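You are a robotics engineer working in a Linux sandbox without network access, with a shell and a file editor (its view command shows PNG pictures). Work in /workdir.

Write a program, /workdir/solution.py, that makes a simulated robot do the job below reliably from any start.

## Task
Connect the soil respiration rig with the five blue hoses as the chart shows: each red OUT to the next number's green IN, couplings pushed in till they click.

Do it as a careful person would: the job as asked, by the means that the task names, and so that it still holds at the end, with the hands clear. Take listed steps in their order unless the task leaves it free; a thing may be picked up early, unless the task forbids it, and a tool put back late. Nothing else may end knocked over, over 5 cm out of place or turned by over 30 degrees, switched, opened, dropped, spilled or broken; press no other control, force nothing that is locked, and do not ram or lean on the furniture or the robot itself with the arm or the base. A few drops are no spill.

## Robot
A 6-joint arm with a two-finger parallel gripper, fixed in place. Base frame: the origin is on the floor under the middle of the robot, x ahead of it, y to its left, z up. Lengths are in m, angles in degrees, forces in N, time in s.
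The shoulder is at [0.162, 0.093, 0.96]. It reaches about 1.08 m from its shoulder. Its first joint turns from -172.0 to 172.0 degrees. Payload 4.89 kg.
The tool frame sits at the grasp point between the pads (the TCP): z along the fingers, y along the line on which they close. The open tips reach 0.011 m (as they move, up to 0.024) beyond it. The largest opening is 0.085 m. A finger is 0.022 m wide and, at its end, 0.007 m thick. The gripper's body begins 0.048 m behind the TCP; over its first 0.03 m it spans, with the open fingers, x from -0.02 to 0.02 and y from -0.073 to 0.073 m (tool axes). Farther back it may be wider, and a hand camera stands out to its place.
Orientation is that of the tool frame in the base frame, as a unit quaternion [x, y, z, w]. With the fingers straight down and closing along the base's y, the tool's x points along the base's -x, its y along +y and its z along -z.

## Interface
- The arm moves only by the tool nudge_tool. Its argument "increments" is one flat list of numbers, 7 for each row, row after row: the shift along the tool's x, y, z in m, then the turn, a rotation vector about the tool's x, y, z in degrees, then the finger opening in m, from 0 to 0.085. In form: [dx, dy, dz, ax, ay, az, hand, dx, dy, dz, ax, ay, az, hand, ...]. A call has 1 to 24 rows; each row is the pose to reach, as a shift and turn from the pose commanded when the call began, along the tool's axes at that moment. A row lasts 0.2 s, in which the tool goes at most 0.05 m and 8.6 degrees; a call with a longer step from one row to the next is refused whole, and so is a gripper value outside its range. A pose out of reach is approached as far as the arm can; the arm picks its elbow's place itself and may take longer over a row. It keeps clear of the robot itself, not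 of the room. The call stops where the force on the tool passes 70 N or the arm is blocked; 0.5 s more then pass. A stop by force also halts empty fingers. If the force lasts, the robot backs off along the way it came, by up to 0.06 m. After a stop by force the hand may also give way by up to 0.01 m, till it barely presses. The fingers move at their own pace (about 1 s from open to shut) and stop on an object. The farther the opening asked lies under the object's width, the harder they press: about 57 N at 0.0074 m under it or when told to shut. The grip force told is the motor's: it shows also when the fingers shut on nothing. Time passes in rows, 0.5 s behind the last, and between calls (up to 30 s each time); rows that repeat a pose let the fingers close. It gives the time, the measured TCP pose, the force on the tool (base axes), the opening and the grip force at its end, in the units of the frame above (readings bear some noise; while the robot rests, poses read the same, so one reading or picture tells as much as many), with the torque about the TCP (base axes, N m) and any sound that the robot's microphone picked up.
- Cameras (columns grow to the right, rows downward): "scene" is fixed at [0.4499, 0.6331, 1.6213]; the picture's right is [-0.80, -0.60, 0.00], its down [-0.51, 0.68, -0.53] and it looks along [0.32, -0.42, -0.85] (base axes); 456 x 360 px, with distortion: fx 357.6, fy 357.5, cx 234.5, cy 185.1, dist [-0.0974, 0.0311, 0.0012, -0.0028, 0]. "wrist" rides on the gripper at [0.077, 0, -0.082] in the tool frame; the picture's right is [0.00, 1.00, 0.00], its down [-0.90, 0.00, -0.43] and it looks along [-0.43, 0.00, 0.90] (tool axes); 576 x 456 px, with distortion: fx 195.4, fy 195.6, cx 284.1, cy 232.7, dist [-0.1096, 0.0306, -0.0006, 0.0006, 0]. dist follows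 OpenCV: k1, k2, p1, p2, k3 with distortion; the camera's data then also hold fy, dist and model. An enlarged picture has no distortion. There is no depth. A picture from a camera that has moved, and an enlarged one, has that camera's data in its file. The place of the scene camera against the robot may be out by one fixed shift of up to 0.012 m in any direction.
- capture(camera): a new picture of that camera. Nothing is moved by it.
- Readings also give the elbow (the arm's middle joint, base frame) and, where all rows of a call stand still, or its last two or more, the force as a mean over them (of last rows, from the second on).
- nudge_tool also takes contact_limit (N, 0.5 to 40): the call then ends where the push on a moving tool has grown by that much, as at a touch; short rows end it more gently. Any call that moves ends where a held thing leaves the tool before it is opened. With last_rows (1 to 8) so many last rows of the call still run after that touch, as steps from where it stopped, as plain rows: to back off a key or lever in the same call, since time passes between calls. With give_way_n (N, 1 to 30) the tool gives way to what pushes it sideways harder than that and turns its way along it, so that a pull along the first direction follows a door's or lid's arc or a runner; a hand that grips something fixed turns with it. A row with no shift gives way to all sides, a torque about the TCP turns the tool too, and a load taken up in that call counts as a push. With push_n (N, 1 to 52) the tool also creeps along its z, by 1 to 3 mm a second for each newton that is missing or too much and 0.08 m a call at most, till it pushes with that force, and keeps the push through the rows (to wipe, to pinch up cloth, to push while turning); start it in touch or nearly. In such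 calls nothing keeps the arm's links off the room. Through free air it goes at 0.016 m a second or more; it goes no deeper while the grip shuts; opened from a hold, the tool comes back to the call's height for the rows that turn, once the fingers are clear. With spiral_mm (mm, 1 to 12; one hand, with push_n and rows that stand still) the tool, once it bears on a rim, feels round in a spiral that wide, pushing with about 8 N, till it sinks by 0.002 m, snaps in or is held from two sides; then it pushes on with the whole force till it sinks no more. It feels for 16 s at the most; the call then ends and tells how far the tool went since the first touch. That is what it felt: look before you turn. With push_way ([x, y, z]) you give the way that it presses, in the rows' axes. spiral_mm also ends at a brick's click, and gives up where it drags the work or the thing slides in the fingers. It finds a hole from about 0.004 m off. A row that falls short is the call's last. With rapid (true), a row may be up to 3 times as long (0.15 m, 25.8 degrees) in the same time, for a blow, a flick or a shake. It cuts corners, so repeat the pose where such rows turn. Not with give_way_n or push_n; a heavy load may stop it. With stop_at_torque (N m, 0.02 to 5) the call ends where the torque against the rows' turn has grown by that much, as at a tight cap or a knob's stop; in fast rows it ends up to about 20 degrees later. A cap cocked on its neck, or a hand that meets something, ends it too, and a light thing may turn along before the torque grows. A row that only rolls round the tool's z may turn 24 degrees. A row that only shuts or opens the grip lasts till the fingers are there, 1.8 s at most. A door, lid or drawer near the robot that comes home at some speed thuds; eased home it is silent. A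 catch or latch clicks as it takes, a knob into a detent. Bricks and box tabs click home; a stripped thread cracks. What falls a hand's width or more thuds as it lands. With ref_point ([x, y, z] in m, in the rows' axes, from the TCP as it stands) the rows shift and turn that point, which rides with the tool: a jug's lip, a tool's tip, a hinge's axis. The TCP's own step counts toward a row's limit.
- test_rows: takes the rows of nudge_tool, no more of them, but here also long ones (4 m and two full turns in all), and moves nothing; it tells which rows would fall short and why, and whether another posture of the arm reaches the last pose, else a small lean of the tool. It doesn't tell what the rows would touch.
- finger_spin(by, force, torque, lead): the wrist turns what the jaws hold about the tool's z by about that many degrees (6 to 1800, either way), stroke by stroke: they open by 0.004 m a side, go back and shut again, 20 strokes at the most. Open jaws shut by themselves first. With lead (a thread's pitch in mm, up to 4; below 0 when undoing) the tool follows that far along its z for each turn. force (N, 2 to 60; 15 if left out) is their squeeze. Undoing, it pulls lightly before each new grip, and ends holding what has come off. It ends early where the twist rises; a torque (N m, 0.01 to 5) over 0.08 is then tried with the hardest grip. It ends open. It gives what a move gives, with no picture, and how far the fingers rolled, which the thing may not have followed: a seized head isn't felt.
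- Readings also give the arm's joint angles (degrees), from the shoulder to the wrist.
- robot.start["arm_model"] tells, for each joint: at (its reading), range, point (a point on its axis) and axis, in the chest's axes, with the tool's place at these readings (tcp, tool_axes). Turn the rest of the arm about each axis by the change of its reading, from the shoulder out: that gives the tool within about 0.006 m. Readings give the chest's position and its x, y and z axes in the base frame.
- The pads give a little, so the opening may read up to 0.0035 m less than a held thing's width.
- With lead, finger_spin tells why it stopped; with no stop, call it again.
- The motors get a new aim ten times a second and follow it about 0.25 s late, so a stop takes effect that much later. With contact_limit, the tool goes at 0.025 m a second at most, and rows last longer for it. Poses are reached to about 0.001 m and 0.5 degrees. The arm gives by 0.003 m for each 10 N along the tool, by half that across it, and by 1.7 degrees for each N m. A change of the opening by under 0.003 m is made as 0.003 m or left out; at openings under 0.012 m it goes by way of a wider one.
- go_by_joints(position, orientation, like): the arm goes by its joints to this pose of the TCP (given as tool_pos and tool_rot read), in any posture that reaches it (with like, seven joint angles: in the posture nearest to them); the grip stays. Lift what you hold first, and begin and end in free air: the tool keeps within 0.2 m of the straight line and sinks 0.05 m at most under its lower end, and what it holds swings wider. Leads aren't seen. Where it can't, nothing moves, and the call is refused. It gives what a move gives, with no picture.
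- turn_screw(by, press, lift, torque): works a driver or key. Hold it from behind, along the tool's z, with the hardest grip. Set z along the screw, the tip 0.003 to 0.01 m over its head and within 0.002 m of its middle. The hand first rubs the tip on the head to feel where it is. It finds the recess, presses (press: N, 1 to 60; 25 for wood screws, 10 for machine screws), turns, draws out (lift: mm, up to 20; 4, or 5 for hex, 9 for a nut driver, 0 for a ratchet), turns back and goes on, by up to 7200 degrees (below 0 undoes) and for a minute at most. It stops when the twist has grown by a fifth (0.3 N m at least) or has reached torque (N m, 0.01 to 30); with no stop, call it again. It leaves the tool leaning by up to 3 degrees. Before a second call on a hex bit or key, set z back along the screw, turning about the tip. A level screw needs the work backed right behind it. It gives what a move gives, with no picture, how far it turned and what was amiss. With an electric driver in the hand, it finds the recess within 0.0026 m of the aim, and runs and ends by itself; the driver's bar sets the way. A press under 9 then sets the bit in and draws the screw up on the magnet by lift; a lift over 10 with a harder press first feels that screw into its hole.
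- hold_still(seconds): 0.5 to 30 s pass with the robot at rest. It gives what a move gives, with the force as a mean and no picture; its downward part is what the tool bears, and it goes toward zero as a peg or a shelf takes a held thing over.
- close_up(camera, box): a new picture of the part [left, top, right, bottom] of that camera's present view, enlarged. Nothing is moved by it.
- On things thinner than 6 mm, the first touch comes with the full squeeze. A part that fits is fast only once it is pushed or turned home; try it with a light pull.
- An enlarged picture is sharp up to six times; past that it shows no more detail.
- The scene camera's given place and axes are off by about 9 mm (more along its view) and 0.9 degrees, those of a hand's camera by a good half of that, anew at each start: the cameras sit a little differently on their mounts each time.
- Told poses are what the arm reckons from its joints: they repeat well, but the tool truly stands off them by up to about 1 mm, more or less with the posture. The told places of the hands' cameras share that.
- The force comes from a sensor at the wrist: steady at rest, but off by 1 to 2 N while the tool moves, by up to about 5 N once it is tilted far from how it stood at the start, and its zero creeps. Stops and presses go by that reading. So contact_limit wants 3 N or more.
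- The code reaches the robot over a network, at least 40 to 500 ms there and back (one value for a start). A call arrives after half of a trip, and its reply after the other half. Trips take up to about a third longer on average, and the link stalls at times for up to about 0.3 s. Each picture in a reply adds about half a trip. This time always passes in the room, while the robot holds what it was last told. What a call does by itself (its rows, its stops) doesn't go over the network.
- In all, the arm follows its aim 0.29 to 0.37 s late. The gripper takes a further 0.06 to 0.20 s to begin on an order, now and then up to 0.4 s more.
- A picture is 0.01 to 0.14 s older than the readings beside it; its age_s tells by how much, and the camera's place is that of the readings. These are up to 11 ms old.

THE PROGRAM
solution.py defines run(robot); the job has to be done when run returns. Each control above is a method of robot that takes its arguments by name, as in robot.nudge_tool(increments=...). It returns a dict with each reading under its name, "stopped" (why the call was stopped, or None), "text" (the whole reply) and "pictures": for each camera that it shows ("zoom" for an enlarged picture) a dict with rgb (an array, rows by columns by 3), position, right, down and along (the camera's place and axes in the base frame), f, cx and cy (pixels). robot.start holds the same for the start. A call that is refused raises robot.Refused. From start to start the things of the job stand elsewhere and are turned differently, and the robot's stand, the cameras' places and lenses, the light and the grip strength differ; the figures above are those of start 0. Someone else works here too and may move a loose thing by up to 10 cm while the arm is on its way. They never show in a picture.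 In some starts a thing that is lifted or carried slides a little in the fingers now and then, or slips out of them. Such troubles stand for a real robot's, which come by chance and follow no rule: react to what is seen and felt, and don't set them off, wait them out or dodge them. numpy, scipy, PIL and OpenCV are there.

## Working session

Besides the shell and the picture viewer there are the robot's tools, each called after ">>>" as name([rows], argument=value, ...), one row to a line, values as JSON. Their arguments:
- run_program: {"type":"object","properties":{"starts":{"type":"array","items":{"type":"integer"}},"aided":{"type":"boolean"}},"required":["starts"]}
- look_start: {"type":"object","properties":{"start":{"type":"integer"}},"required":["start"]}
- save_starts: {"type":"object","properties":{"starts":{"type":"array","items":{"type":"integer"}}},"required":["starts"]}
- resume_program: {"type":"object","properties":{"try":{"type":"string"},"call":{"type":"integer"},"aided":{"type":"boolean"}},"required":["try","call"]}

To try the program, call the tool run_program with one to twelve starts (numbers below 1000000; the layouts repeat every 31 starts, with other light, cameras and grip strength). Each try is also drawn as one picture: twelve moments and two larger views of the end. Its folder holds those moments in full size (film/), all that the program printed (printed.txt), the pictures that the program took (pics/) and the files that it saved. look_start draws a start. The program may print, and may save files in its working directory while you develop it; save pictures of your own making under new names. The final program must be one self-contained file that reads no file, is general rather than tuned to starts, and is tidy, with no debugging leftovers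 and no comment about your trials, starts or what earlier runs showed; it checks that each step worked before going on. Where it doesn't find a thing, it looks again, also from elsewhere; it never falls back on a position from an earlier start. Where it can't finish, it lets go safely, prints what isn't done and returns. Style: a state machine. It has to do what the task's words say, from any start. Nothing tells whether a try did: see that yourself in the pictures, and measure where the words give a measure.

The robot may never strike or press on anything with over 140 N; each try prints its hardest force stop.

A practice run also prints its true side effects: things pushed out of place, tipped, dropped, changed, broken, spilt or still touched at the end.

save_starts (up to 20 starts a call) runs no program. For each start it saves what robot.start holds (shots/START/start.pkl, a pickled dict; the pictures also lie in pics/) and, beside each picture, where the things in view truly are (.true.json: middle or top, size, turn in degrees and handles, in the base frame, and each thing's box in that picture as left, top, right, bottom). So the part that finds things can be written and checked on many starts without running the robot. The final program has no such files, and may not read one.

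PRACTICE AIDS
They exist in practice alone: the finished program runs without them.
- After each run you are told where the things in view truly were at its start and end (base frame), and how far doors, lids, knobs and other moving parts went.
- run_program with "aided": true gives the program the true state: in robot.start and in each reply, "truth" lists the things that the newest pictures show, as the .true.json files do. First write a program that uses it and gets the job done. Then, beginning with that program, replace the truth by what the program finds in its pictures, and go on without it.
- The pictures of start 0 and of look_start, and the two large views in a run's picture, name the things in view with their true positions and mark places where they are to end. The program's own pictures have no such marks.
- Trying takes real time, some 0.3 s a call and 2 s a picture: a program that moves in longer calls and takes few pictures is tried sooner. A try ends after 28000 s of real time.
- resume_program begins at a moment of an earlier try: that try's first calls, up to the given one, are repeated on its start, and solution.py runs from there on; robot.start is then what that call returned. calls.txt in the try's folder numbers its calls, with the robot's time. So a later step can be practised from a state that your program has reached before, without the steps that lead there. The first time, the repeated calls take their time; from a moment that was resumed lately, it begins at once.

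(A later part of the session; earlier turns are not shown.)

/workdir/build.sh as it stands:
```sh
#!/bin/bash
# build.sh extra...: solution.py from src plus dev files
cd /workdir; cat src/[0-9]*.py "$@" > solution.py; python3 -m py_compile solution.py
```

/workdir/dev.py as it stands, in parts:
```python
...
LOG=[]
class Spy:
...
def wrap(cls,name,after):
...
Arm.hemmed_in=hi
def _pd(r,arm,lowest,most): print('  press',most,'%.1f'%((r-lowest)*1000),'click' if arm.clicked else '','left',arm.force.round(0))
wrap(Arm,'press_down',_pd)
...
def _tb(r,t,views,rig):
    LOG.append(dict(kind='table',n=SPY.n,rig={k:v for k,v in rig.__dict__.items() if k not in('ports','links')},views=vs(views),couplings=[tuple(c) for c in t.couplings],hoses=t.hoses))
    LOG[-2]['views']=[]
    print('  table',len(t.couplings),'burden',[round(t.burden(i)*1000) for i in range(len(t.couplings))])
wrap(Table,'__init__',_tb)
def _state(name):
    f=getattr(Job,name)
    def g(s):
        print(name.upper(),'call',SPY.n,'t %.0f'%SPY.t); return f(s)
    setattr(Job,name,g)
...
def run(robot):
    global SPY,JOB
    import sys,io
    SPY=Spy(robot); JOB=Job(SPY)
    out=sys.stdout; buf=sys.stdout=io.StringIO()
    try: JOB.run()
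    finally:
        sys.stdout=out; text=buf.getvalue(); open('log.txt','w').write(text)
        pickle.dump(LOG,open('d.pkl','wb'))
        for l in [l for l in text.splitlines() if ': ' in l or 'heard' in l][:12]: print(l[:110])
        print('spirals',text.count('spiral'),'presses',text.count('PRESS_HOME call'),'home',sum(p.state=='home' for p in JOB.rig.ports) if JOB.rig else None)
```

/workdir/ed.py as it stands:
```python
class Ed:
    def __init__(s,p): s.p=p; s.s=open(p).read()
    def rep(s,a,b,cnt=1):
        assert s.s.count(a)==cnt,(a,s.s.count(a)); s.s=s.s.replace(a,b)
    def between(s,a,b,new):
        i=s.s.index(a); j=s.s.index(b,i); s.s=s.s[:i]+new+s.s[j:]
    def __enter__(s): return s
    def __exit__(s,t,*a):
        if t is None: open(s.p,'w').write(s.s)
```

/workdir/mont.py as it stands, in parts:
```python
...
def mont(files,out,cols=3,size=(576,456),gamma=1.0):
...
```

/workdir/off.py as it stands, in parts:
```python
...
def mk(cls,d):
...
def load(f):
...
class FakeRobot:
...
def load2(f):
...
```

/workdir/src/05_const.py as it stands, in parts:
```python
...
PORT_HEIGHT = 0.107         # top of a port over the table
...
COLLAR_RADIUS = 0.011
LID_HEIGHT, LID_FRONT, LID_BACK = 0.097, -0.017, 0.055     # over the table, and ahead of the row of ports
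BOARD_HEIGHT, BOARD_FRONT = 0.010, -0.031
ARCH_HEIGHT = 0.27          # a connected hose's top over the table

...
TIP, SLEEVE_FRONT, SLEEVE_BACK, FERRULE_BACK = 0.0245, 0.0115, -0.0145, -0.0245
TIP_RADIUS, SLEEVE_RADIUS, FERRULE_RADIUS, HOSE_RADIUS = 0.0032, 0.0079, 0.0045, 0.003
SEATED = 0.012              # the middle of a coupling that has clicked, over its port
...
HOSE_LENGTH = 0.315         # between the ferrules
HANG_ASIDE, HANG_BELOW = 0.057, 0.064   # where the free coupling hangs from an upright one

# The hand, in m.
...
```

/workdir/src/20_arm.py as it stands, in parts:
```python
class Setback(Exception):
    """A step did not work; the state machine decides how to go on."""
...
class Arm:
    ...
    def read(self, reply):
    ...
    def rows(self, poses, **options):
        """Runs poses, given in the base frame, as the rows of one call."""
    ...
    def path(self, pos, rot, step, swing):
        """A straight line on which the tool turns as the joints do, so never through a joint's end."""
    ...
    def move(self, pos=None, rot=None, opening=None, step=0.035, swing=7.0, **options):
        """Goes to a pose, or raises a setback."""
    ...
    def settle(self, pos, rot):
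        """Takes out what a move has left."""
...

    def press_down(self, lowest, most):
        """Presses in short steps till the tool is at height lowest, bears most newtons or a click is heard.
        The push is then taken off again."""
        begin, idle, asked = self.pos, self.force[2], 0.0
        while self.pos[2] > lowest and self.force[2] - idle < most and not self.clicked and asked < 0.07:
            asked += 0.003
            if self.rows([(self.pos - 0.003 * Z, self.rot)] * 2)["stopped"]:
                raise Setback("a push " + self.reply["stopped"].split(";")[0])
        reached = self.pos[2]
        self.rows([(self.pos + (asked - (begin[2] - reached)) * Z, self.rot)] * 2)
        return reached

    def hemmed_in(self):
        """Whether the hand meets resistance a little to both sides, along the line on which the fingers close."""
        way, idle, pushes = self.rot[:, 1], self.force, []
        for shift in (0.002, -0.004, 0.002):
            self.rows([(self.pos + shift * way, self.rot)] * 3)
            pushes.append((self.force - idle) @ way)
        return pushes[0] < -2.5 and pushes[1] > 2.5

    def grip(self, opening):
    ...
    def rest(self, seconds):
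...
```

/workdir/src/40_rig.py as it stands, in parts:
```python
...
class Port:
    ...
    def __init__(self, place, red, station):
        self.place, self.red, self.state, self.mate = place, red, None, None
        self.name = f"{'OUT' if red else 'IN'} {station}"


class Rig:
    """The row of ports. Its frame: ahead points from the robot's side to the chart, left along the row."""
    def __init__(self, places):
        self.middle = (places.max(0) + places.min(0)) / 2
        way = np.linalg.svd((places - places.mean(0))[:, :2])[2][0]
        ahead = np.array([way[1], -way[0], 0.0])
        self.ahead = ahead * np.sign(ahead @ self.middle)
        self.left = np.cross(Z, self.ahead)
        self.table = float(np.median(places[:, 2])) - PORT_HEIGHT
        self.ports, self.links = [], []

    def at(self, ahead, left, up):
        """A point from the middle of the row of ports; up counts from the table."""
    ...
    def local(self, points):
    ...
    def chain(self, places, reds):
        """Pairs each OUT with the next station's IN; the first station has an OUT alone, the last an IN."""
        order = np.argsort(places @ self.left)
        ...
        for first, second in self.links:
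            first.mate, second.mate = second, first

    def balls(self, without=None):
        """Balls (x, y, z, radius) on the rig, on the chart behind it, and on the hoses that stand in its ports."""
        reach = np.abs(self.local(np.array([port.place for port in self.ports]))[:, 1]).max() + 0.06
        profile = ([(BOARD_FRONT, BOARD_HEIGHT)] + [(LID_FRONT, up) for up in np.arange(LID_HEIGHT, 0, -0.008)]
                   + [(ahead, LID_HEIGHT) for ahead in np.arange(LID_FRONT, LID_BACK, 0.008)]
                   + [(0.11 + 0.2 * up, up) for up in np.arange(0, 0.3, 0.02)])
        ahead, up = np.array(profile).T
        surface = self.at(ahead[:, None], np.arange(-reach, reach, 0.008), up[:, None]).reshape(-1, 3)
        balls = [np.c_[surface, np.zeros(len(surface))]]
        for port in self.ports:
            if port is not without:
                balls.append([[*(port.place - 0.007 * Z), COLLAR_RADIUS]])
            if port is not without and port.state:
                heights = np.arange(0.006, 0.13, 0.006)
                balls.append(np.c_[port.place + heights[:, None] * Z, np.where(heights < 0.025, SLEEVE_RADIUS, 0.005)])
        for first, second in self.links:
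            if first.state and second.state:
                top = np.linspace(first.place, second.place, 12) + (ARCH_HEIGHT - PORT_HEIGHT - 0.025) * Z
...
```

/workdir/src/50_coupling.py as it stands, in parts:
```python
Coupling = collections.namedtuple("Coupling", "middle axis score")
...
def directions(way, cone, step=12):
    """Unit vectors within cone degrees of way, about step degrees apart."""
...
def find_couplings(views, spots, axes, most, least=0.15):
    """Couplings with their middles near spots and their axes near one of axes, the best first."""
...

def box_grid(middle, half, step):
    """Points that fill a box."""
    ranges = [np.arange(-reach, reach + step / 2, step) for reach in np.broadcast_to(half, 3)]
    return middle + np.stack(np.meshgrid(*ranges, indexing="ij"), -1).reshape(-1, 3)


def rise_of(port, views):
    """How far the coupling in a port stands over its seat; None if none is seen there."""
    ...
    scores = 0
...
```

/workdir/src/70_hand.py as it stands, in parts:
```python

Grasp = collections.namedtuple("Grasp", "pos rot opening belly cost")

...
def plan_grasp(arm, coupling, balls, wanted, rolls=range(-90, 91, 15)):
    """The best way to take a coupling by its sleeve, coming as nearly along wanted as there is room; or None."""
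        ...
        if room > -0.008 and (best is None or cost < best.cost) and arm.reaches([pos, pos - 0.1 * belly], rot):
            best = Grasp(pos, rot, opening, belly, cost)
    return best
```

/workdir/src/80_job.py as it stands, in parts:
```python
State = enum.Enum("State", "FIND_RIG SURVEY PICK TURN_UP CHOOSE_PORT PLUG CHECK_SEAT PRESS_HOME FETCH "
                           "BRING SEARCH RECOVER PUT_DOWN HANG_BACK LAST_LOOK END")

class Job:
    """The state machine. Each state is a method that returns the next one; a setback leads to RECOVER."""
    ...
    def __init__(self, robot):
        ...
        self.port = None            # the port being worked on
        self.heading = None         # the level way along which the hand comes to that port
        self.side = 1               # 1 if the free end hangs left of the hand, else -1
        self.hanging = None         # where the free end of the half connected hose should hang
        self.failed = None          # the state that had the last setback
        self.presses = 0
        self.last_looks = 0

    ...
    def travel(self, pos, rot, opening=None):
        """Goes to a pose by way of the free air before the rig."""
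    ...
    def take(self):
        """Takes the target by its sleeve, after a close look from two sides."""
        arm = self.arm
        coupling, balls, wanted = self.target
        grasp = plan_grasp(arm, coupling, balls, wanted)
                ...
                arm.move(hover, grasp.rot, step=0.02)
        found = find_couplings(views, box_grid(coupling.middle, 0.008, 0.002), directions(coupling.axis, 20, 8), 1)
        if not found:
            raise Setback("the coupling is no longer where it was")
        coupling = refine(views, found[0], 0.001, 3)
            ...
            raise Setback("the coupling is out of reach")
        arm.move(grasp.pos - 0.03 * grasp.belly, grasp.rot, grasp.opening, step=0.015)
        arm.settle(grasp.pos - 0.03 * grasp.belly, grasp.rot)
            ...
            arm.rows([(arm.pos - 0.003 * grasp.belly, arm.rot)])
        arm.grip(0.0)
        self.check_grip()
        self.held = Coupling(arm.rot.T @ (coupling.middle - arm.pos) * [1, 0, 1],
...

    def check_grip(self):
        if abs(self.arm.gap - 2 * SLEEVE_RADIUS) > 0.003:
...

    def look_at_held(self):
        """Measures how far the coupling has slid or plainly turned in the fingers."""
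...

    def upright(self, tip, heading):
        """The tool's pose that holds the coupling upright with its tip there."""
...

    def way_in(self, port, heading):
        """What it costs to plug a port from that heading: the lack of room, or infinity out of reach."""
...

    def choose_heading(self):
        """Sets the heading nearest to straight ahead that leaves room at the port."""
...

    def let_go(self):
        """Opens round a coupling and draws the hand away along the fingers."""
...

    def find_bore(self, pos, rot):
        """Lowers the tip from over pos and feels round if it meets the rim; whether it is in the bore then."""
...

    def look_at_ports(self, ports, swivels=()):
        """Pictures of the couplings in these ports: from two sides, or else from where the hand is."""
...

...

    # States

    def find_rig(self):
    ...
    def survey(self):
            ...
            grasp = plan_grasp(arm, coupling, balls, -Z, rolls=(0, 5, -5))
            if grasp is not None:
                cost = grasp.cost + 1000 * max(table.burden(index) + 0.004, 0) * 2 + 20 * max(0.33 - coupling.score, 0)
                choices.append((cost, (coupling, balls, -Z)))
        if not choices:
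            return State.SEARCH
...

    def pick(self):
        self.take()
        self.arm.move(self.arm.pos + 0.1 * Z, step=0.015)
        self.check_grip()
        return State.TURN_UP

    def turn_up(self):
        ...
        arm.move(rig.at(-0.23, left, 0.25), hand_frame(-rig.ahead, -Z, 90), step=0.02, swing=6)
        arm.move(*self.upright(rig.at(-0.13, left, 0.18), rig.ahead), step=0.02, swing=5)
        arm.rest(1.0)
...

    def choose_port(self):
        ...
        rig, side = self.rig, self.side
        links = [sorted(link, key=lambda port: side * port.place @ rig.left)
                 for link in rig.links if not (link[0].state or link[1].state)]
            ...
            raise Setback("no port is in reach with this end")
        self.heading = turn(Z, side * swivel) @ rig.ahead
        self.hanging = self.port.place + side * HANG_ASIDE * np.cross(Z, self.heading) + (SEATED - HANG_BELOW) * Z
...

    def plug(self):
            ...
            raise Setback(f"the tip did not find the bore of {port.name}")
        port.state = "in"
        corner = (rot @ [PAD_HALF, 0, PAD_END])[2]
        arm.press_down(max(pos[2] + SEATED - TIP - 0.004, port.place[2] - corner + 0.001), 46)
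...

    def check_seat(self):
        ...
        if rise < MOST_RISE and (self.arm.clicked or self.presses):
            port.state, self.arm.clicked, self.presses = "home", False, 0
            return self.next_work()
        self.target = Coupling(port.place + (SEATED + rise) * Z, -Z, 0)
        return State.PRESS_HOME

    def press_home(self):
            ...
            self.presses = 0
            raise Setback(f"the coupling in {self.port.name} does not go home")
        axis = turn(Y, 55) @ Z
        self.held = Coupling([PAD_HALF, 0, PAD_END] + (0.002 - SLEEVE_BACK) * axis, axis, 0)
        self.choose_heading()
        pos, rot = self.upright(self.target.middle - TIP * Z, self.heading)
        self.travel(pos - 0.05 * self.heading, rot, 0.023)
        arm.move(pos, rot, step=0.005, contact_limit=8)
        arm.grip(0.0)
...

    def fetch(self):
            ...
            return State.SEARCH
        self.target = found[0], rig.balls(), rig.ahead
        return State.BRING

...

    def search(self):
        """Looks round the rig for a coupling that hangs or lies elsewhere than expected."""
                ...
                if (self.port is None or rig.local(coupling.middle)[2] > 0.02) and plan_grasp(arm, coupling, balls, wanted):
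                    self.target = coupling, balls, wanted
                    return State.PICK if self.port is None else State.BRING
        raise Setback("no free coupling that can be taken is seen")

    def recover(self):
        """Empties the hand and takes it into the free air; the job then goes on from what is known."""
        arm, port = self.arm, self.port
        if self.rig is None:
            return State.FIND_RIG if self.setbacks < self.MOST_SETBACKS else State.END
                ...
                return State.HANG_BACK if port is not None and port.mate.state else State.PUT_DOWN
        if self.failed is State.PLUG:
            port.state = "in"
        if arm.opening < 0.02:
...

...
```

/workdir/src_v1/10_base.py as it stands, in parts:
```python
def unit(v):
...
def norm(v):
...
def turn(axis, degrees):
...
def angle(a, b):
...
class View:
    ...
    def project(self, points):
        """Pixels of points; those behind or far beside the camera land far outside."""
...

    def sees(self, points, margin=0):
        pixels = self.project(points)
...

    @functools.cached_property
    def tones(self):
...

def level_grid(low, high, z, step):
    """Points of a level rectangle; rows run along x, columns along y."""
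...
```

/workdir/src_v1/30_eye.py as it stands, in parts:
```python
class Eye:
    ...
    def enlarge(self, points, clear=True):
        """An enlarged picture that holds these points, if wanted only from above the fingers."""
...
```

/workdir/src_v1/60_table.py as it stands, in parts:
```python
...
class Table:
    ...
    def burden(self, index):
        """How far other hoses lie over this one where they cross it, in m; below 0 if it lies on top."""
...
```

View /workdir/pics/m.png

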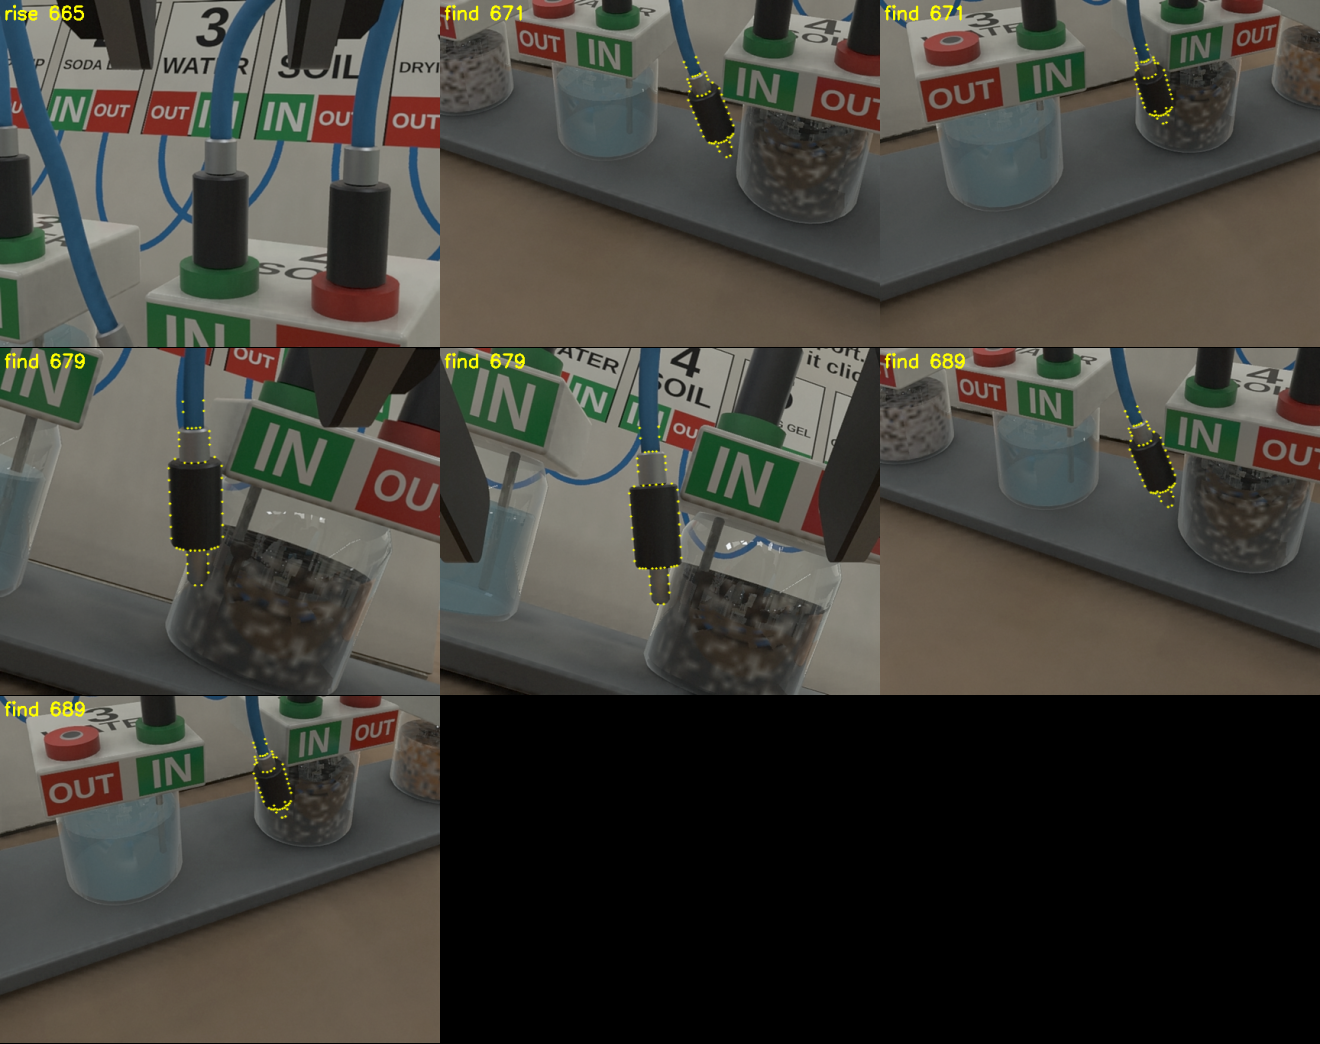

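```bash
cd /workdir && cat > t9.py <<'EOF'
from off import *
import sys
L=load2(sys.argv[1]+'/d.pkl')
rig=mk(Rig,[l for l in L if l['kind']=='table'][0]['rig'])
P=np.unique(np.array([l['port'] for l in L if l['kind']=='rise']),axis=0)
lo=np.sort(rig.local(P)[:,1]); print(lo)
ims=[]
for l in L:
    if l['n'] in map(int,sys.argv[2:]):
        for v in l['views']:
            im=np.ascontiguousarray((255*(v.rgb[...,::-1]/255.)**0.75).astype(np.uint8))
            for c in np.arange(-2.5,3)*0.118:
                def line(p):
                    q=v.project(p); cv2.polylines(im,[np.round(q*16).astype(np.int32)],False,(0,255,255),1,cv2.LINE_AA,4)
                for up in (0.097,0.075):
                    a=np.array([-0.017,-0.017,0.055,0.055,-0.017]); b=np.array([-1,1,1,-1,-1])*0.035
                    line(rig.at(np.interp(np.arange(0,4.01,.1),range(5),a),c+np.interp(np.arange(0,4.01,.1),range(5),b),up))
                t=np.linspace(0,2*np.pi,50); line(rig.at(0.019+0.031*np.cos(t),c+0.031*np.sin(t),0.011))
            ims.append(np.ascontiguousarray(im[::-1,::-1]))
mont(ims[:6],'pics/m.png',3,(576,456))
EOF
python3 t9.py runs/026_start2 671 139 251
```

```text
[-0.2753 -0.1972 -0.1572 -0.0793 -0.0392  0.0388  0.1569  0.197   0.2753]
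```

View /workdir/pics/m.png

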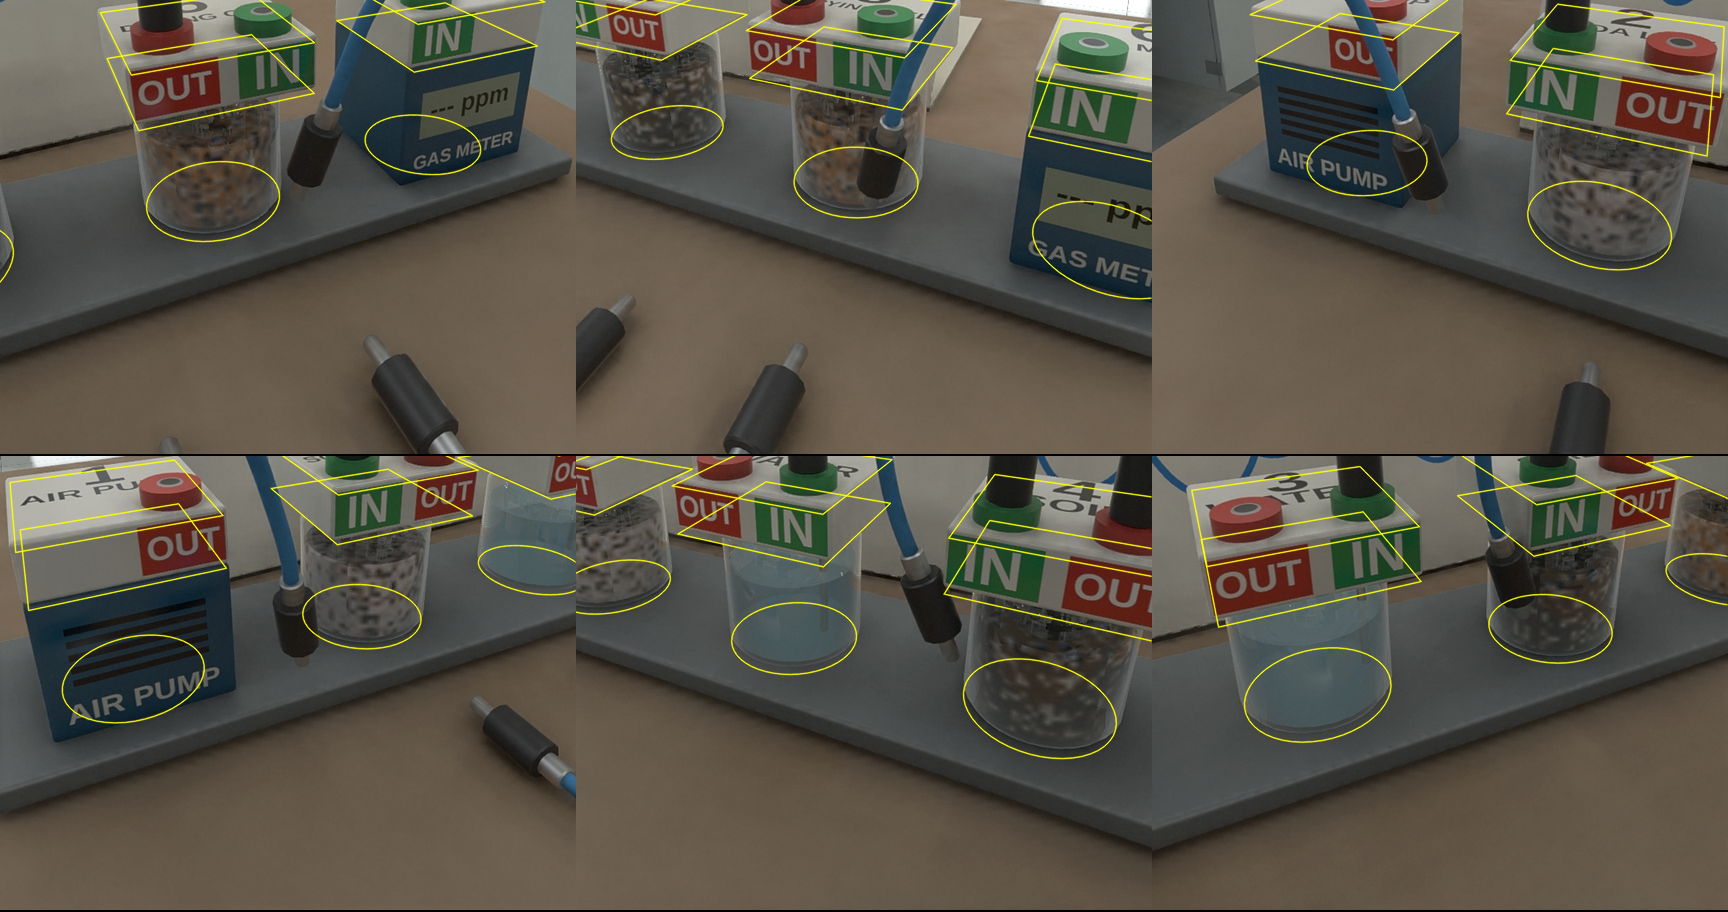

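```bash
cd /workdir && cp -r src src_v2 && cat > e1.py <<'EOF'
from ed import Ed
with Ed('src/05_const.py') as e:
    e.rep('''LID_HEIGHT, LID_FRONT, LID_BACK = 0.097, -0.017, 0.055     # over the table, and ahead of the row of ports
BOARD_HEIGHT, BOARD_FRONT = 0.010, -0.031
''','''LID_BOTTOM, LID_TOP = 0.075, 0.097      # over the table
LID_AHEAD, LID_HALF = 0.019, 0.0355     # a lid's middle ahead of the row of ports; half its width
JAR_RADIUS = 0.031
BOARD_HEIGHT, BOARD_FRONT = 0.010, -0.031
''')
    e.rep('''HANG_ASIDE, HANG_BELOW = 0.057, 0.064   # where the free coupling hangs from an upright one
''','''HANG_BELOW = 0.064          # how much lower than an upright coupling the other end of its hose hangs
''')
with Ed('src/10_base.py') as e:
    e.between('    def sees(self','    @functools.cached_property','')
    e.s=e.s[:e.s.index('def level_grid')]+'''def box_grid(middle, half, step):
    """Points that fill a box."""
    ranges = [np.arange(-reach, reach + step / 2, step) for reach in np.broadcast_to(half, 3)]
    return middle + np.stack(np.meshgrid(*ranges, indexing="ij"), -1).reshape(-1, 3)
'''
with Ed('src/50_coupling.py') as e:
    e.between('def box_grid','def rise_of','')
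with Ed('src/40_rig.py') as e:
    e.rep('''        self.place, self.red, self.state, self.mate = place, red, None, None
''','''        self.place, self.red, self.state, self.mate = place, red, None, None
        self.heading = None         # the level way along which the hand comes to it
''')
    e.rep('''        self.ports, self.links = [], []
''','''        self.ports, self.links, self.stations = [], [], []
''')
    e.rep('''            first.mate, second.mate = second, first
''','''            first.mate, second.mate = second, first
        jars = [self.local(places[station])[:, 1].mean() for station in stations[1:5]]
        self.stations = [2 * jars[0] - jars[1], *jars, 2 * jars[3] - jars[2]]

    @functools.cached_property
    def surface(self):
        """Points on the stations, on their board and on the chart behind them."""
        block = box_grid([0, 0, (LID_TOP + BOARD_HEIGHT) / 2], [LID_HALF, LID_HALF, (LID_TOP - BOARD_HEIGHT) / 2],
                         LID_HALF / 4.5)
        on_top = block[:, 2] == block[:, 2].max()
        box = block[on_top | (np.abs(block[:, :2]).max(1) > LID_HALF - 0.001)]
        jar, low = box.copy(), box[:, 2] < LID_BOTTOM - 0.003
        jar[low, :2] = JAR_RADIUS * unit(jar[low, :2])
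        parts = [shape + [LID_AHEAD, left, 0] for shape, left in zip([box] + 4 * [jar] + [box], self.stations)]
        profile = [(BOARD_FRONT, BOARD_HEIGHT)] + [(0.11 + 0.2 * up, up) for up in np.arange(0, 0.3, 0.02)]
        row = np.arange(min(self.stations) - 0.05, max(self.stations) + 0.05, 0.008)
        parts.append([(ahead, left, up) for ahead, up in profile for left in row])
        return self.at(*np.concatenate(parts).T)
''')
    e.between('''        """Balls (x, y, z, radius) on the rig''','''        for port in self.ports:
            if port is not without:''','''        """Balls (x, y, z, radius) on the rig and on the hoses that stand in its ports."""
        balls = [np.c_[self.surface, np.zeros(len(self.surface))]]
''')
with Ed('src/20_arm.py') as e:
    e.rep('''    def press_down(self, lowest, most):''','''    def press_down(self, lowest, most, step=0.003):''')
    e.rep('''            asked += 0.003
            if self.rows([(self.pos - 0.003 * Z''','''            asked += step
            if self.rows([(self.pos - step * Z''')
    e.rep('(0.002, -0.004, 0.002)','(0.0035, -0.007, 0.0035)')
with Ed('src/70_hand.py') as e:
    e.rep('"pos rot opening belly cost")','"pos rot opening belly room cost")\nTarget = collections.namedtuple("Target", "coupling balls wanted")')
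    e.rep('Grasp(pos, rot, opening, belly, cost)','Grasp(pos, rot, opening, belly, room, cost)')
with Ed('src/80_job.py') as e:
    e.rep('''"BRING SEARCH RECOVER''','''"DRAW_OUT BRING SEARCH RECOVER''')
    e.between('        self.heading = None         # the level','        self.failed = None  ','''        self.side = 1               # 1 if the free end hangs left of the hand, else -1
        self.hanging = None         # where the free end of the half connected hose should hang
        self.tried = []             # the places on the table at which the hand has tried to take a coupling
''')
    e.rep('''directions(coupling.axis, 20, 8), 1)
''','''directions(coupling.axis, 20, 8),
                               1, 0.25)
''')
    e.between('''        arm.move(grasp.pos - 0.03 * grasp.belly, grasp.rot, grasp.opening, step=0.015)''','''        arm.grip(0.0)
        self.check_grip()''','''        self.close_in(grasp)
''')
    e.rep('''    def check_grip(self):''','''    def close_in(self, grasp):
        """Goes the last way to a grasp, slowly and ready to stop at a touch."""
        arm = self.arm
        arm.move(grasp.pos - 0.03 * grasp.belly, grasp.rot, grasp.opening, step=0.015)
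        arm.settle(grasp.pos - 0.03 * grasp.belly, grasp.rot)
        if arm.rows(arm.path(grasp.pos, grasp.rot, 0.005, 2), contact_limit=8)["stopped"]:
            short = norm(grasp.pos - arm.pos)
            arm.rows([(arm.pos - (0.02 if short > 0.003 else 0.003) * grasp.belly, arm.rot)])
            if short > 0.003:
                raise Setback("the fingers met something on their way")

    def check_grip(self):''')
    e.between('''    def choose_heading(self):''','''    def let_go''','''    def choose_heading(self, wanted):
        """Sets the port's heading: the one nearest to wanted that leaves room."""
        headings = [turn(Z, swivel) @ wanted for swivel in (0, 10, -10, 20, -20, 30, -30)]
        costs = [self.way_in(self.port, heading) + angle(heading, wanted) / 10 for heading in headings]
        if not np.isfinite(min(costs)):
            raise Setback(f"{self.port.name} is out of reach")
        self.port.heading = headings[np.argmin(costs)]

''')
    e.between('''    def find_bore(self''','''    def look_at_ports''','''    def find_bore(self, shift):
        """Lowers the tip onto the port and feels round if it meets the rim; whether it is in the bore then."""
        arm, port = self.arm, self.port
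        pos, rot = self.upright(port.place + shift * port.heading, port.heading)
        deep = pos[2] - 0.003
        arm.move(pos + 0.012 * Z, rot, step=0.01, swing=3)
        arm.move(pos + 0.004 * Z, rot, step=0.004, contact_limit=8)
        arm.settle(pos + 0.004 * Z, rot)
        if arm.press_down(deep - 0.0025, 15, 0.002) > deep:
            arm.move(arm.pos + 0.002 * Z, rot)
            arm.rows([(arm.pos, arm.rot)] * 5, push_n=9, spiral_mm=5, push_way=(arm.rot.T @ -Z).tolist())
            self.check_grip()
            tip = arm.pos + arm.rot @ (self.held.middle + TIP * self.held.axis)
            arm.move(*self.upright(tip, port.heading), swing=2)
            if arm.press_down(deep - 0.0025, 24) > deep:
                return False
        return arm.clicked or arm.hemmed_in()

''')
    e.between('''            if grasp is not None:
                cost = grasp.cost''','''        if not choices:''','''            tries = sum(norm(place - coupling.middle) < 0.012 for place in self.tried)
            if grasp is not None and tries < 3:
                doubt = 2000 * max(table.burden(index) + 0.004, 0) + 20 * max(0.33 - coupling.score, 0) + 8 * tries
                choices.append((grasp.cost + doubt, Target(coupling, balls, -Z)))
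''')
    e.rep('''    def pick(self):
        self.take()
''','''    def pick(self):
        """Takes a hose off the table by one of its couplings."""
        self.tried.append(self.target.coupling.middle)
        self.take()
''')
    e.between('''        arm.move(*self.upright(rig.at(-0.13, left, 0.18), rig.ahead), step=0.02, swing=5)''','''        links = [sorted''','''        arm.move(*self.upright(rig.at(-0.13, left, 0.21), rig.ahead), step=0.02, swing=5)
        self.look_at_held()
        return State.CHOOSE_PORT

    def choose_port(self):
        """Chooses an open link, and a heading with which the free end comes to hang before its second port."""
        rig = self.rig
        _, aside, below = self.free_end()
        side = self.side = 1 if aside > 0 else -1
''')
    e.between('''        self.heading = turn(Z, side * swivel) @ rig.ahead''','''        port.state = "in"
        corner''','''        heading = self.port.heading = turn(Z, side * swivel) @ rig.ahead
        self.hanging = self.port.place + aside * np.cross(Z, heading) + (SEATED + below) * Z
        self.travel(*self.upright(self.port.place + 0.06 * Z - 0.09 * heading, heading))
        return State.PLUG

    def plug(self):
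        """Sets the tip into the port, feeling for the bore if it meets the rim, and pushes till it clicks."""
        arm, port = self.arm, self.port
        arm.clicked = False
        for shift in (0, -0.004, 0.004):
            arm.move(*self.upright(port.place + 0.035 * Z, port.heading), step=0.015, swing=4)
            self.look_at_held()
            if self.find_bore(shift):
                break
            arm.move(arm.pos + 0.02 * Z, step=0.01)
        else:
            raise Setback(f"the tip did not find the bore of {port.name}")
        pos, rot = self.upright(port.place, port.heading)
''')
    e.rep('''    def upright(self, tip, heading):''','''    def free_end(self):
        """How far ahead, left and up the hose's other end hangs from the held one. The hand sinks between
        two pictures, so that only what rides along with it is the same in both."""
        arm, rig = self.arm, self.rig
        views, places = [], []
        for sink in (0, 0.035):
            arm.move(arm.pos - sink * Z, step=0.01)
            arm.rest(1.0)
            places.append(arm.pos + arm.rot @ self.held.middle)
            region = box_grid(places[-1] - HANG_BELOW * Z, [0.03, 0.09, 0.036], 0.003)
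            views.append(self.eye.enlarge(box_grid(places[-1] - HANG_BELOW * Z, [0.01, 0.11, 0.07], 0.02), clear=False))
        views[0].pos = views[0].pos + places[1] - places[0]
        found = find_couplings(views, region, directions(-Z, 45), 1, 0.22)
        if not found:
            raise Setback("the hose's other end does not hang free")
        return rig.local(found[0].middle) - rig.local(places[1])

    def upright(self, tip, heading):''')
    e.rep('''            port.state, self.arm.clicked, self.presses = "home", False, 0
''','''            port.state, self.arm.clicked, self.presses, self.failed = "home", False, 0, None
''')
    e.rep('''        self.target = Coupling(port.place + (SEATED + rise) * Z, -Z, 0)
''','''        self.rise = rise
''')
    e.rep('''        self.presses = 0
        self.last_looks''','''        self.rise = 0.0             # how far the coupling in that port stands over its seat
        self.presses = 0
        self.last_looks''')
    e.rep('''        arm = self.arm
        self.presses += 1''','''        arm, port = self.arm, self.port
        self.presses += 1''')
    e.rep('in {self.port.name} does not go home','in {port.name} does not go home')
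    e.rep('''        self.choose_heading()
        pos, rot = self.upright(self.target.middle - TIP * Z, self.heading)
        self.travel(pos - 0.05 * self.heading, rot, 0.023)
''','''        self.choose_heading(port.heading)
        pos, rot = self.upright(port.place + (SEATED + self.rise - TIP) * Z, port.heading)
        self.travel(pos - 0.07 * port.heading, rot, 0.023)
''')
    e.between('''        self.target = found[0], rig.balls(), rig.ahead''','''    def search''','''        self.target = Target(found[0], rig.balls(), rig.ahead)
        return self.way_to_second_end()

    def draw_out(self):
        """Takes the hose behind a free end that is hemmed in, and draws that end out before the lids."""
        arm, rig = self.arm, self.rig
        coupling, balls, _ = self.target
        strand = coupling.middle - 0.05 * coupling.axis
        grasp = plan_grasp(arm, Coupling(strand + 0.004 * rig.ahead, coupling.axis, 0), balls, rig.ahead)
        if grasp is None:
            raise Setback("the hose is out of reach")
        self.travel(grasp.pos - 0.06 * grasp.belly, grasp.rot, grasp.opening)
        self.close_in(grasp)
        arm.grip(2 * HOSE_RADIUS - 0.002)
        _, left, up = rig.local(arm.pos)
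        arm.move(rig.at(-0.07, left, up + 0.01), step=0.01, contact_limit=10)
        arm.move(rig.at(-0.14, self.lid_beside(self.port.mate), up), step=0.01, contact_limit=10)
        self.let_go()
        self.hanging = rig.at(-0.045, self.lid_beside(self.port.mate), PORT_HEIGHT + SEATED - HANG_BELOW)
        self.failed = State.DRAW_OUT
        return State.FETCH

    def bring(self):
        """Takes the second end and carries it up before the lids and to its port."""
        arm, rig, port = self.arm, self.rig, self.port
        self.take()
        arm.move(arm.pos + 0.04 * Z - 0.015 * rig.ahead, step=0.01)
        self.choose_heading(rig.ahead)
        for tip in (rig.at(-0.055, rig.local(arm.pos)[1], PORT_HEIGHT + 0.035), port.place + 0.045 * (Z - port.heading)):
            arm.move(*self.upright(tip, port.heading), step=0.012, swing=4)
        return State.PLUG

''')
    e.rep('''    # States
''','''    def way_to_second_end(self):
        """The state that takes the target, or that draws it out first if it is hemmed in or was missed."""
        grasp = plan_grasp(self.arm, *self.target)
        hard = grasp is None or grasp.room < 0.001 or self.failed is State.BRING
        hangs = self.target.coupling.axis[2] < -0.6
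        return State.DRAW_OUT if hard and hangs and self.failed is not State.DRAW_OUT else State.BRING

    def lid_beside(self, port):
        """How far left a place lies that is before a lid and on the way from this port to its mate."""
        left, other = self.rig.local(np.array([port.place, port.mate.place]))[:, 1]
        return left + np.sign(other - left) * 0.06

    # States
''')
    e.rep('''                    self.target = coupling, balls, wanted
                    return State.PICK if self.port is None else State.BRING''','''                    self.target = Target(coupling, balls, wanted)
                    return State.PICK if self.port is None else self.way_to_second_end()''')
    e.rep('''        if self.failed is State.PLUG:
            port.state = "in"''','''        if self.failed is State.PLUG:
            port.state = "in"''')
EOF
python3 e1.py && grep -n "self.heading\|HANG_ASIDE\|LID_HEIGHT\|LID_FRONT" src/*.py dev.py; sed -n '/def plug/,/def check_seat/p' src/80_job.py
```

```text
src/40_rig.py:101:        self.heading = None         # the level way along which the hand comes to it
    def plug(self):
        """Sets the tip into the port, feeling for the bore if it meets the rim, and pushes till it clicks."""
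        arm, port = self.arm, self.port
        arm.clicked = False
        for shift in (0, -0.004, 0.004):
            arm.move(*self.upright(port.place + 0.035 * Z, port.heading), step=0.015, swing=4)
            self.look_at_held()
            if self.find_bore(shift):
                break
            arm.move(arm.pos + 0.02 * Z, step=0.01)
        else:
            raise Setback(f"the tip did not find the bore of {port.name}")
        pos, rot = self.upright(port.place, port.heading)
        port.state = "in"
        corner = (rot @ [PAD_HALF, 0, PAD_END])[2]
        arm.press_down(max(pos[2] + SEATED - TIP - 0.004, port.place[2] - corner + 0.001), 46)
        self.let_go()
        return State.CHECK_SEAT

    def check_seat(self):
```

```bash
cd /workdir && cat > e1.py <<'EOF'
from ed import Ed
with Ed('src/80_job.py') as e:
    e.between('    def lid_beside','    # States','')
    e.between('''        _, left, up = rig.local(arm.pos)
        arm.move(rig.at(-0.07, left, up + 0.01)''','''        self.failed = State.DRAW_OUT''','''        _, left, up = rig.local(arm.pos)
        station = min(rig.stations, key=lambda middle: abs(middle - rig.local(self.port.mate.place)[1]))
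        arm.move(rig.at(-0.07, left, up + 0.01), step=0.01, contact_limit=10)
        arm.move(rig.at(-0.14, station, up), step=0.01, contact_limit=10)
        self.let_go()
        self.hanging = rig.at(-0.045, station, PORT_HEIGHT + SEATED - HANG_BELOW)
''')
with Ed('dev.py') as e:
    e.rep("def _pd(r,arm,lowest,most):","def _pd(r,arm,lowest,most,*a):")
    e.rep("if k not in('ports','links')}","if k not in('ports','links','surface')}")
    e.rep('''        print(name.upper(),'call',SPY.n,'t %.0f'%SPY.t); return f(s)''','''        print(name.upper(),'call',SPY.n,'t %.0f'%SPY.t); SNAP[SPY.n]=snap(s,name); return f(s)''')
    e.rep('''def _state(name):''','''import io,base64,zlib
SNAP={}; RESUME=None
class PK(pickle.Pickler):
    def persistent_id(s,o):
        if isinstance(o,type) and o in (Rig,Port,Coupling,Target): return o.__name__
        if isinstance(o,State): return 'State.'+o.name
class UP(pickle.Unpickler):
    def persistent_load(s,k): return eval(k)
def snap(job,name):
    d={k:v for k,v in job.__dict__.items() if k not in('arm','eye')}
    if name not in ('pick','bring','draw_out'): d['target']=None
    b=io.BytesIO(); PK(b).dump(dict(job=d,name=name,mount=job.eye.mount,arm={k:getattr(job.arm,k) for k in('opening','floor','clicked')},start={k:SPY.start[k] for k in('arm_model','chest position')}))
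    return zlib.compress(b.getvalue())
wrap(Job,'free_end',lambda r,job:print('  free end',(r*1000).round(0),'%.2f'%LOG[-1]['found'][0][2]))
def _pg(r,arm,c,balls,w,**k):
    if r is not None and abs(c.axis[2])>0.5 and not k: print('  grasp room %.1f cost %.1f belly'%(r.room*1000,r.cost),r.belly.round(2),'open',r.opening)
wrap(None,'plan_grasp',_pg)
def _state(name):''')
    e.rep('''    SPY=Spy(robot); JOB=Job(SPY)
''','''    SPY=Spy(robot)
    if RESUME:
        S=UP(io.BytesIO(zlib.decompress(base64.b64decode(RESUME[1])))).load()
        SPY.start={**SPY.start,**S['start']}; SPY.n=RESUME[0]
    JOB=Job(SPY)
    if RESUME:
        JOB.__dict__.update(S['job']); JOB.eye.mount=S['mount']; JOB.arm.__dict__.update(S['arm'])
        JOB.rig.__dict__.pop('surface',None)
        fr=JOB.find_rig; JOB.find_rig=lambda:State[(RESUME[2] or S['name']).upper()]
''')
    e.rep("pickle.dump(LOG,open('d.pkl','wb'))","pickle.dump(LOG,open('d.pkl','wb')); pickle.dump(SNAP,open('snap.pkl','wb'))")
EOF
python3 e1.py && cat > mkres.py <<'EOF'
import pickle,sys,base64
S=pickle.load(open(sys.argv[1]+'/snap.pkl','rb')); n=int(sys.argv[2])
open('res.py','w').write('RESUME=%r\n'%((n,base64.b64encode(S[n]),sys.argv[3] if len(sys.argv)>3 else None),))
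EOF
cat > t10.py <<'EOF'
from off import *
exec(open('dev.py').read())
L=load2('runs/026_start2/d.pkl')
P=np.unique(np.array([l['port'] for l in L if l['kind']=='rise']),axis=0); P=P[np.argsort(-P[:,1])]
P=np.insert(P,3,P[3]+(P[1]-P[2]),0); print(P)
rig=Rig(P); rig.chain(P,[True,False,True,True,False,False,True,True,False,False]); print([p.name for p in rig.ports],rig.stations,len(rig.surface))
EOF
python3 t10.py; grep rise runs/026_start2/log.txt | head -12; python3 - <<'EOF'
import os; os.chdir('/workdir')
exec(open('off.py').read())
L=load2('runs/026_start2/d.pkl')
print([(l['n'],l['port'].round(3).tolist()) for l in L if l['kind']=='rise'][:12])
EOF
```

```text
[[ 0.7614  0.4245  0.8478]
 [ 0.7611  0.3462  0.8478]
 [ 0.7611  0.3062  0.8478]
 [ 0.761   0.2281  0.8478]
 [ 0.761   0.188   0.8478]
 [ 0.7609  0.11    0.8478]
 [ 0.7609  0.0699  0.8478]
 [ 0.7609 -0.008   0.8478]
 [ 0.7608 -0.0479  0.8478]
 [ 0.7607 -0.126   0.8478]]
['OUT 1', 'IN 2', 'OUT 2', 'OUT 3', 'IN 3', 'IN 4', 'OUT 4', 'OUT 5', 'IN 5', 'IN 6'] [np.float64(0.29507433592990084), np.float64(0.17694932406717886), np.float64(0.05882431220445687), np.float64(-0.05926416168348618), np.float64(-0.17718528925370924), np.float64(-0.2951064168239323)] 4368
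  rise 1 OUT 5 -0.2 [0.859]
  rise 1 IN 6 0.0 [0.859]
  rise 1 IN 2 -0.2 [0.859]
  rise 1 OUT 1 -0.2 [0.859]
  rise 1 IN 3 0.0 [0.859]
  rise 1 OUT 2 -0.2 [0.859]
  rise 2 OUT 4 6.0 [0.865]
  rise 1 OUT 4 -0.2 [0.859]
  rise 1 IN 5 -0.2 [0.859]
  rise 1 IN 4 0.3 [0.859]
[(133, [0.761, -0.008, 0.848]), (181, [0.761, -0.126, 0.848]), (245, [0.761, 0.346, 0.848]), (310, [0.761, 0.424, 0.848]), (390, [0.761, 0.188, 0.848]), (442, [0.761, 0.306, 0.848]), (515, [0.761, 0.07, 0.848]), (535, [0.761, 0.07, 0.848]), (596, [0.761, -0.048, 0.848]), (665, [0.761, 0.11, 0.848])]
```

```bash
cd /workdir && cat >> t10.py <<'EOF'
v=[l for l in L if l['n']==671][0]['views'][0]
mount=np.r_[v.told_rot.T@(v.pos-v.told_pos),Rotation.from_matrix(v.told_rot.T@v.rot).as_rotvec()]
class S_: start=FakeRobot(2).start
SPY=S_()
job=Job(FakeRobot(2)); job.eye.mount=mount; job.rig=rig; job.arm.floor=rig.table; job.arm.opening=0.023
for p in rig.ports: p.state='home'; p.heading=rig.ahead
job.port=rig.ports[3]; job.port.state=None; job.side=1; job.hanging=rig.ports[5].place+np.array([-0.02,0.02,-0.05])
import base64
open('res.py','w').write('RESUME=%r\n'%((665,base64.b64encode(snap(job,'fetch')),None),))
c=Coupling(*[l for l in L if l['n']==671][0]['found'][0])
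t=time.time(); g=plan_grasp(job.arm,c,rig.balls(),rig.ahead); print(g,time.time()-t)
t=time.time(); g=plan_grasp(job.arm,Coupling(c.middle-0.05*c.axis+0.004*X,c.axis,0),rig.balls(),rig.ahead); print(g,time.time()-t)
EOF
python3 t10.py | tail -12; ./build.sh dev.py res.py
```

```text
 [ 0.7609 -0.008   0.8478]
 [ 0.7608 -0.0479  0.8478]
 [ 0.7607 -0.126   0.8478]]
['OUT 1', 'IN 2', 'OUT 2', 'OUT 3', 'IN 3', 'IN 4', 'OUT 4', 'OUT 5', 'IN 5', 'IN 6'] [np.float64(0.29507433592990084), np.float64(0.17694932406717886), np.float64(0.05882431220445687), np.float64(-0.05926416168348618), np.float64(-0.17718528925370924), np.float64(-0.2951064168239323)] 4368
  grasp room -1.3 cost 6.9 belly [ 0.96 -0.2   0.21] open 0.036
Grasp(pos=array([0.7354, 0.1402, 0.8186]), rot=array([[-0.5892,  0.2577,  0.7658],
       [-0.1116,  0.9127, -0.393 ],
       [-0.8002, -0.317 , -0.509 ]]), opening=0.036, belly=array([ 0.9581, -0.199 ,  0.2059]), room=np.float64(-0.001268421054109268), cost=np.float64(6.902631581163902)) 4.646723747253418
  grasp room 4.0 cost 0.5 belly [0.96 0.28 0.02] open 0.036
Grasp(pos=array([0.7331, 0.1514, 0.8675]), rot=array([[-0.5895, -0.2559,  0.7661],
       [-0.4532,  0.8899, -0.0514],
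       [-0.6686, -0.3775, -0.6406]]), opening=0.036, belly=array([0.9586, 0.2841, 0.0198]), room=np.float64(0.004036087567356181), cost=0.5) 0.02203845977783203
```

>>> resume_program(try="026_start2", call=665, aided=true)

```text
start 2: the program crashed; ended at 929 s after 1 calls; force stops 0; side effects: none; picture: runs/027_start2/film.png
truly, at the start (base frame, m): air hose middle [0.545, 0.447, 0.744]; hose coupling middle [0.644, 0.481, 0.748], turned -91.0 degrees; hose coupling middle [0.644, 0.409, 0.748], turned -91.0 degrees; air hose middle [0.582, 0.272, 0.744]; hose coupling middle [0.678, 0.314, 0.748], turned -87.0 degrees; hose coupling middle [0.682, 0.242, 0.748], turned -87.0 degrees; air hose middle [0.544, 0.162, 0.744]; hose coupling middle [0.647, 0.179, 0.748], turned -100.0 degrees; hose coupling middle [0.634, 0.108, 0.748], turned -100.0 degrees; air hose middle [0.556, -0.004, 0.748]; hose coupling middle [0.647, 0.02, 0.748], turned -85.0 degrees; hose coupling middle [0.652, -0.052, 0.749], turned -86.0 degrees; air hose middle [0.464, -0.015, 0.746]; hose coupling middle [0.564, 0.014, 0.749], turned -94.0 degrees; hose coupling middle [0.562, -0.058, 0.748], turned -95.0 degrees
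truly, at the end (base frame, m): air hose middle [0.764, -0.067, 0.955]; hose coupling middle [0.76, -0.125, 0.859], turned 62.0 degrees; hose coupling middle [0.76, -0.008, 0.859], turned 62.0 degrees; air hose middle [0.764, 0.249, 0.955]; hose coupling middle [0.76, 0.189, 0.859], turned 131.0 degrees; hose coupling middle [0.76, 0.306, 0.859], turned 125.0 degrees; air hose middle [0.763, 0.388, 0.957]; hose coupling middle [0.76, 0.347, 0.859], turned 131.0 degrees; hose coupling middle [0.76, 0.425, 0.859], turned 131.0 degrees; air hose middle [0.75, 0.13, 0.922]; hose coupling middle [0.76, 0.111, 0.859], turned 111.0 degrees; hose coupling middle [0.75, 0.132, 0.804], turned 112.0 degrees; air hose middle [0.763, 0.009, 0.955]; hose coupling middle [0.76, -0.047, 0.859], turned 74.0 degrees; hose coupling middle [0.76, 0.071, 0.859], turned 30.0 degrees; soil respiration rig middle [0.78, 0.15, 0.793], turned -90.0 degrees
spirals 0 presses 0 home 9
Traceback (most recent call last):
  File "solution.py", line 1400, in run
    try: JOB.run()
         ~~~~~~~^^
  File "solution.py", line 804, in run
    state = getattr(self, state.name.lower())()
  File "solution.py", line 1383, in g
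    print(name.upper(),'call',SPY.n,'t %.0f'%SPY.t); SNAP[SPY.n]=snap(s,name); return f(s)
                                                                 ~~~~^^^^^^^^
  File "solution.py", line 1374, in snap
    b=io.BytesIO(); PK(b).dump(dict(job=d,name=name,mount=job.eye.mount,arm={k:getattr(job.arm,k) for k in('opening','floor','clicked')},start={k:SPY.start[k] for k in('arm_model','chest position')}))
                    ~~~~~~~~~~^^^^^^^^^^^^^^^^^^^^^^^^^^^^^^^^^^^^^^^^^^^^^^^^^^^^^^^^^^^^^^^^^^^^^^^^^^^^^^^^^^^^^^^^^^^^^^^^^^^^^^^^^^^^^^^^^^^^^^^^^^^^^^^^^^^^^^^^^^^^^^^^^^^^^^^^^^^^^^^^^^^^^^^^^^
AttributeError: Can't get local object 'run.<locals>.<lambda>'
```

```bash
cd /workdir && sed -i "s/if k not in('arm','eye')}/if k not in('arm','eye','find_rig')}/" dev.py && grep -c "'find_rig')}" dev.py && ./build.sh dev.py res.py && wc -l solution.py
```

```text
1
1406 solution.py
```

>>> resume_program(try="026_start2", call=665, aided=true)

```text
start 2: the program ran to its end; ended at 1090 s after 114 calls; force stops 0; side effects: none; picture: runs/028_start2/film.png
truly, at the start (base frame, m): air hose middle [0.545, 0.447, 0.744]; hose coupling middle [0.644, 0.481, 0.748], turned -91.0 degrees; hose coupling middle [0.644, 0.409, 0.748], turned -91.0 degrees; air hose middle [0.582, 0.272, 0.744]; hose coupling middle [0.678, 0.314, 0.748], turned -87.0 degrees; hose coupling middle [0.682, 0.242, 0.748], turned -87.0 degrees; air hose middle [0.544, 0.162, 0.744]; hose coupling middle [0.647, 0.179, 0.748], turned -100.0 degrees; hose coupling middle [0.634, 0.108, 0.748], turned -100.0 degrees; air hose middle [0.556, -0.004, 0.748]; hose coupling middle [0.647, 0.02, 0.748], turned -85.0 degrees; hose coupling middle [0.652, -0.052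, 0.749], turned -86.0 degrees; air hose middle [0.464, -0.015, 0.746]; hose coupling middle [0.564, 0.014, 0.749], turned -94.0 degrees; hose coupling middle [0.562, -0.058, 0.748], turned -95.0 degrees
truly, at the end (base frame, m): air hose middle [0.764, -0.067, 0.955]; hose coupling middle [0.76, -0.125, 0.859], turned 63.0 degrees; hose coupling middle [0.76, -0.008, 0.859], turned 62.0 degrees; air hose middle [0.764, 0.249, 0.955]; hose coupling middle [0.76, 0.189, 0.859], turned 130.0 degrees; hose coupling middle [0.76, 0.306, 0.859], turned 124.0 degrees; air hose middle [0.764, 0.388, 0.957]; hose coupling middle [0.76, 0.347, 0.859], turned 130.0 degrees; hose coupling middle [0.76, 0.425, 0.859], turned 130.0 degrees; air hose middle [0.765, 0.154, 0.95]; hose coupling middle [0.76, 0.111, 0.859], turned 111.0 degrees; hose coupling middle [0.76, 0.229, 0.859], turned 133.0 degrees; air hose middle [0.764, 0.01, 0.955]; hose coupling middle [0.76, -0.047, 0.859], turned 74.0 degrees; hose coupling middle [0.76, 0.071, 0.859], turned 33.0 degrees; soil respiration rig middle [0.78, 0.15, 0.793], turned -90.0 degrees
spirals 1 presses 1 home 10
```

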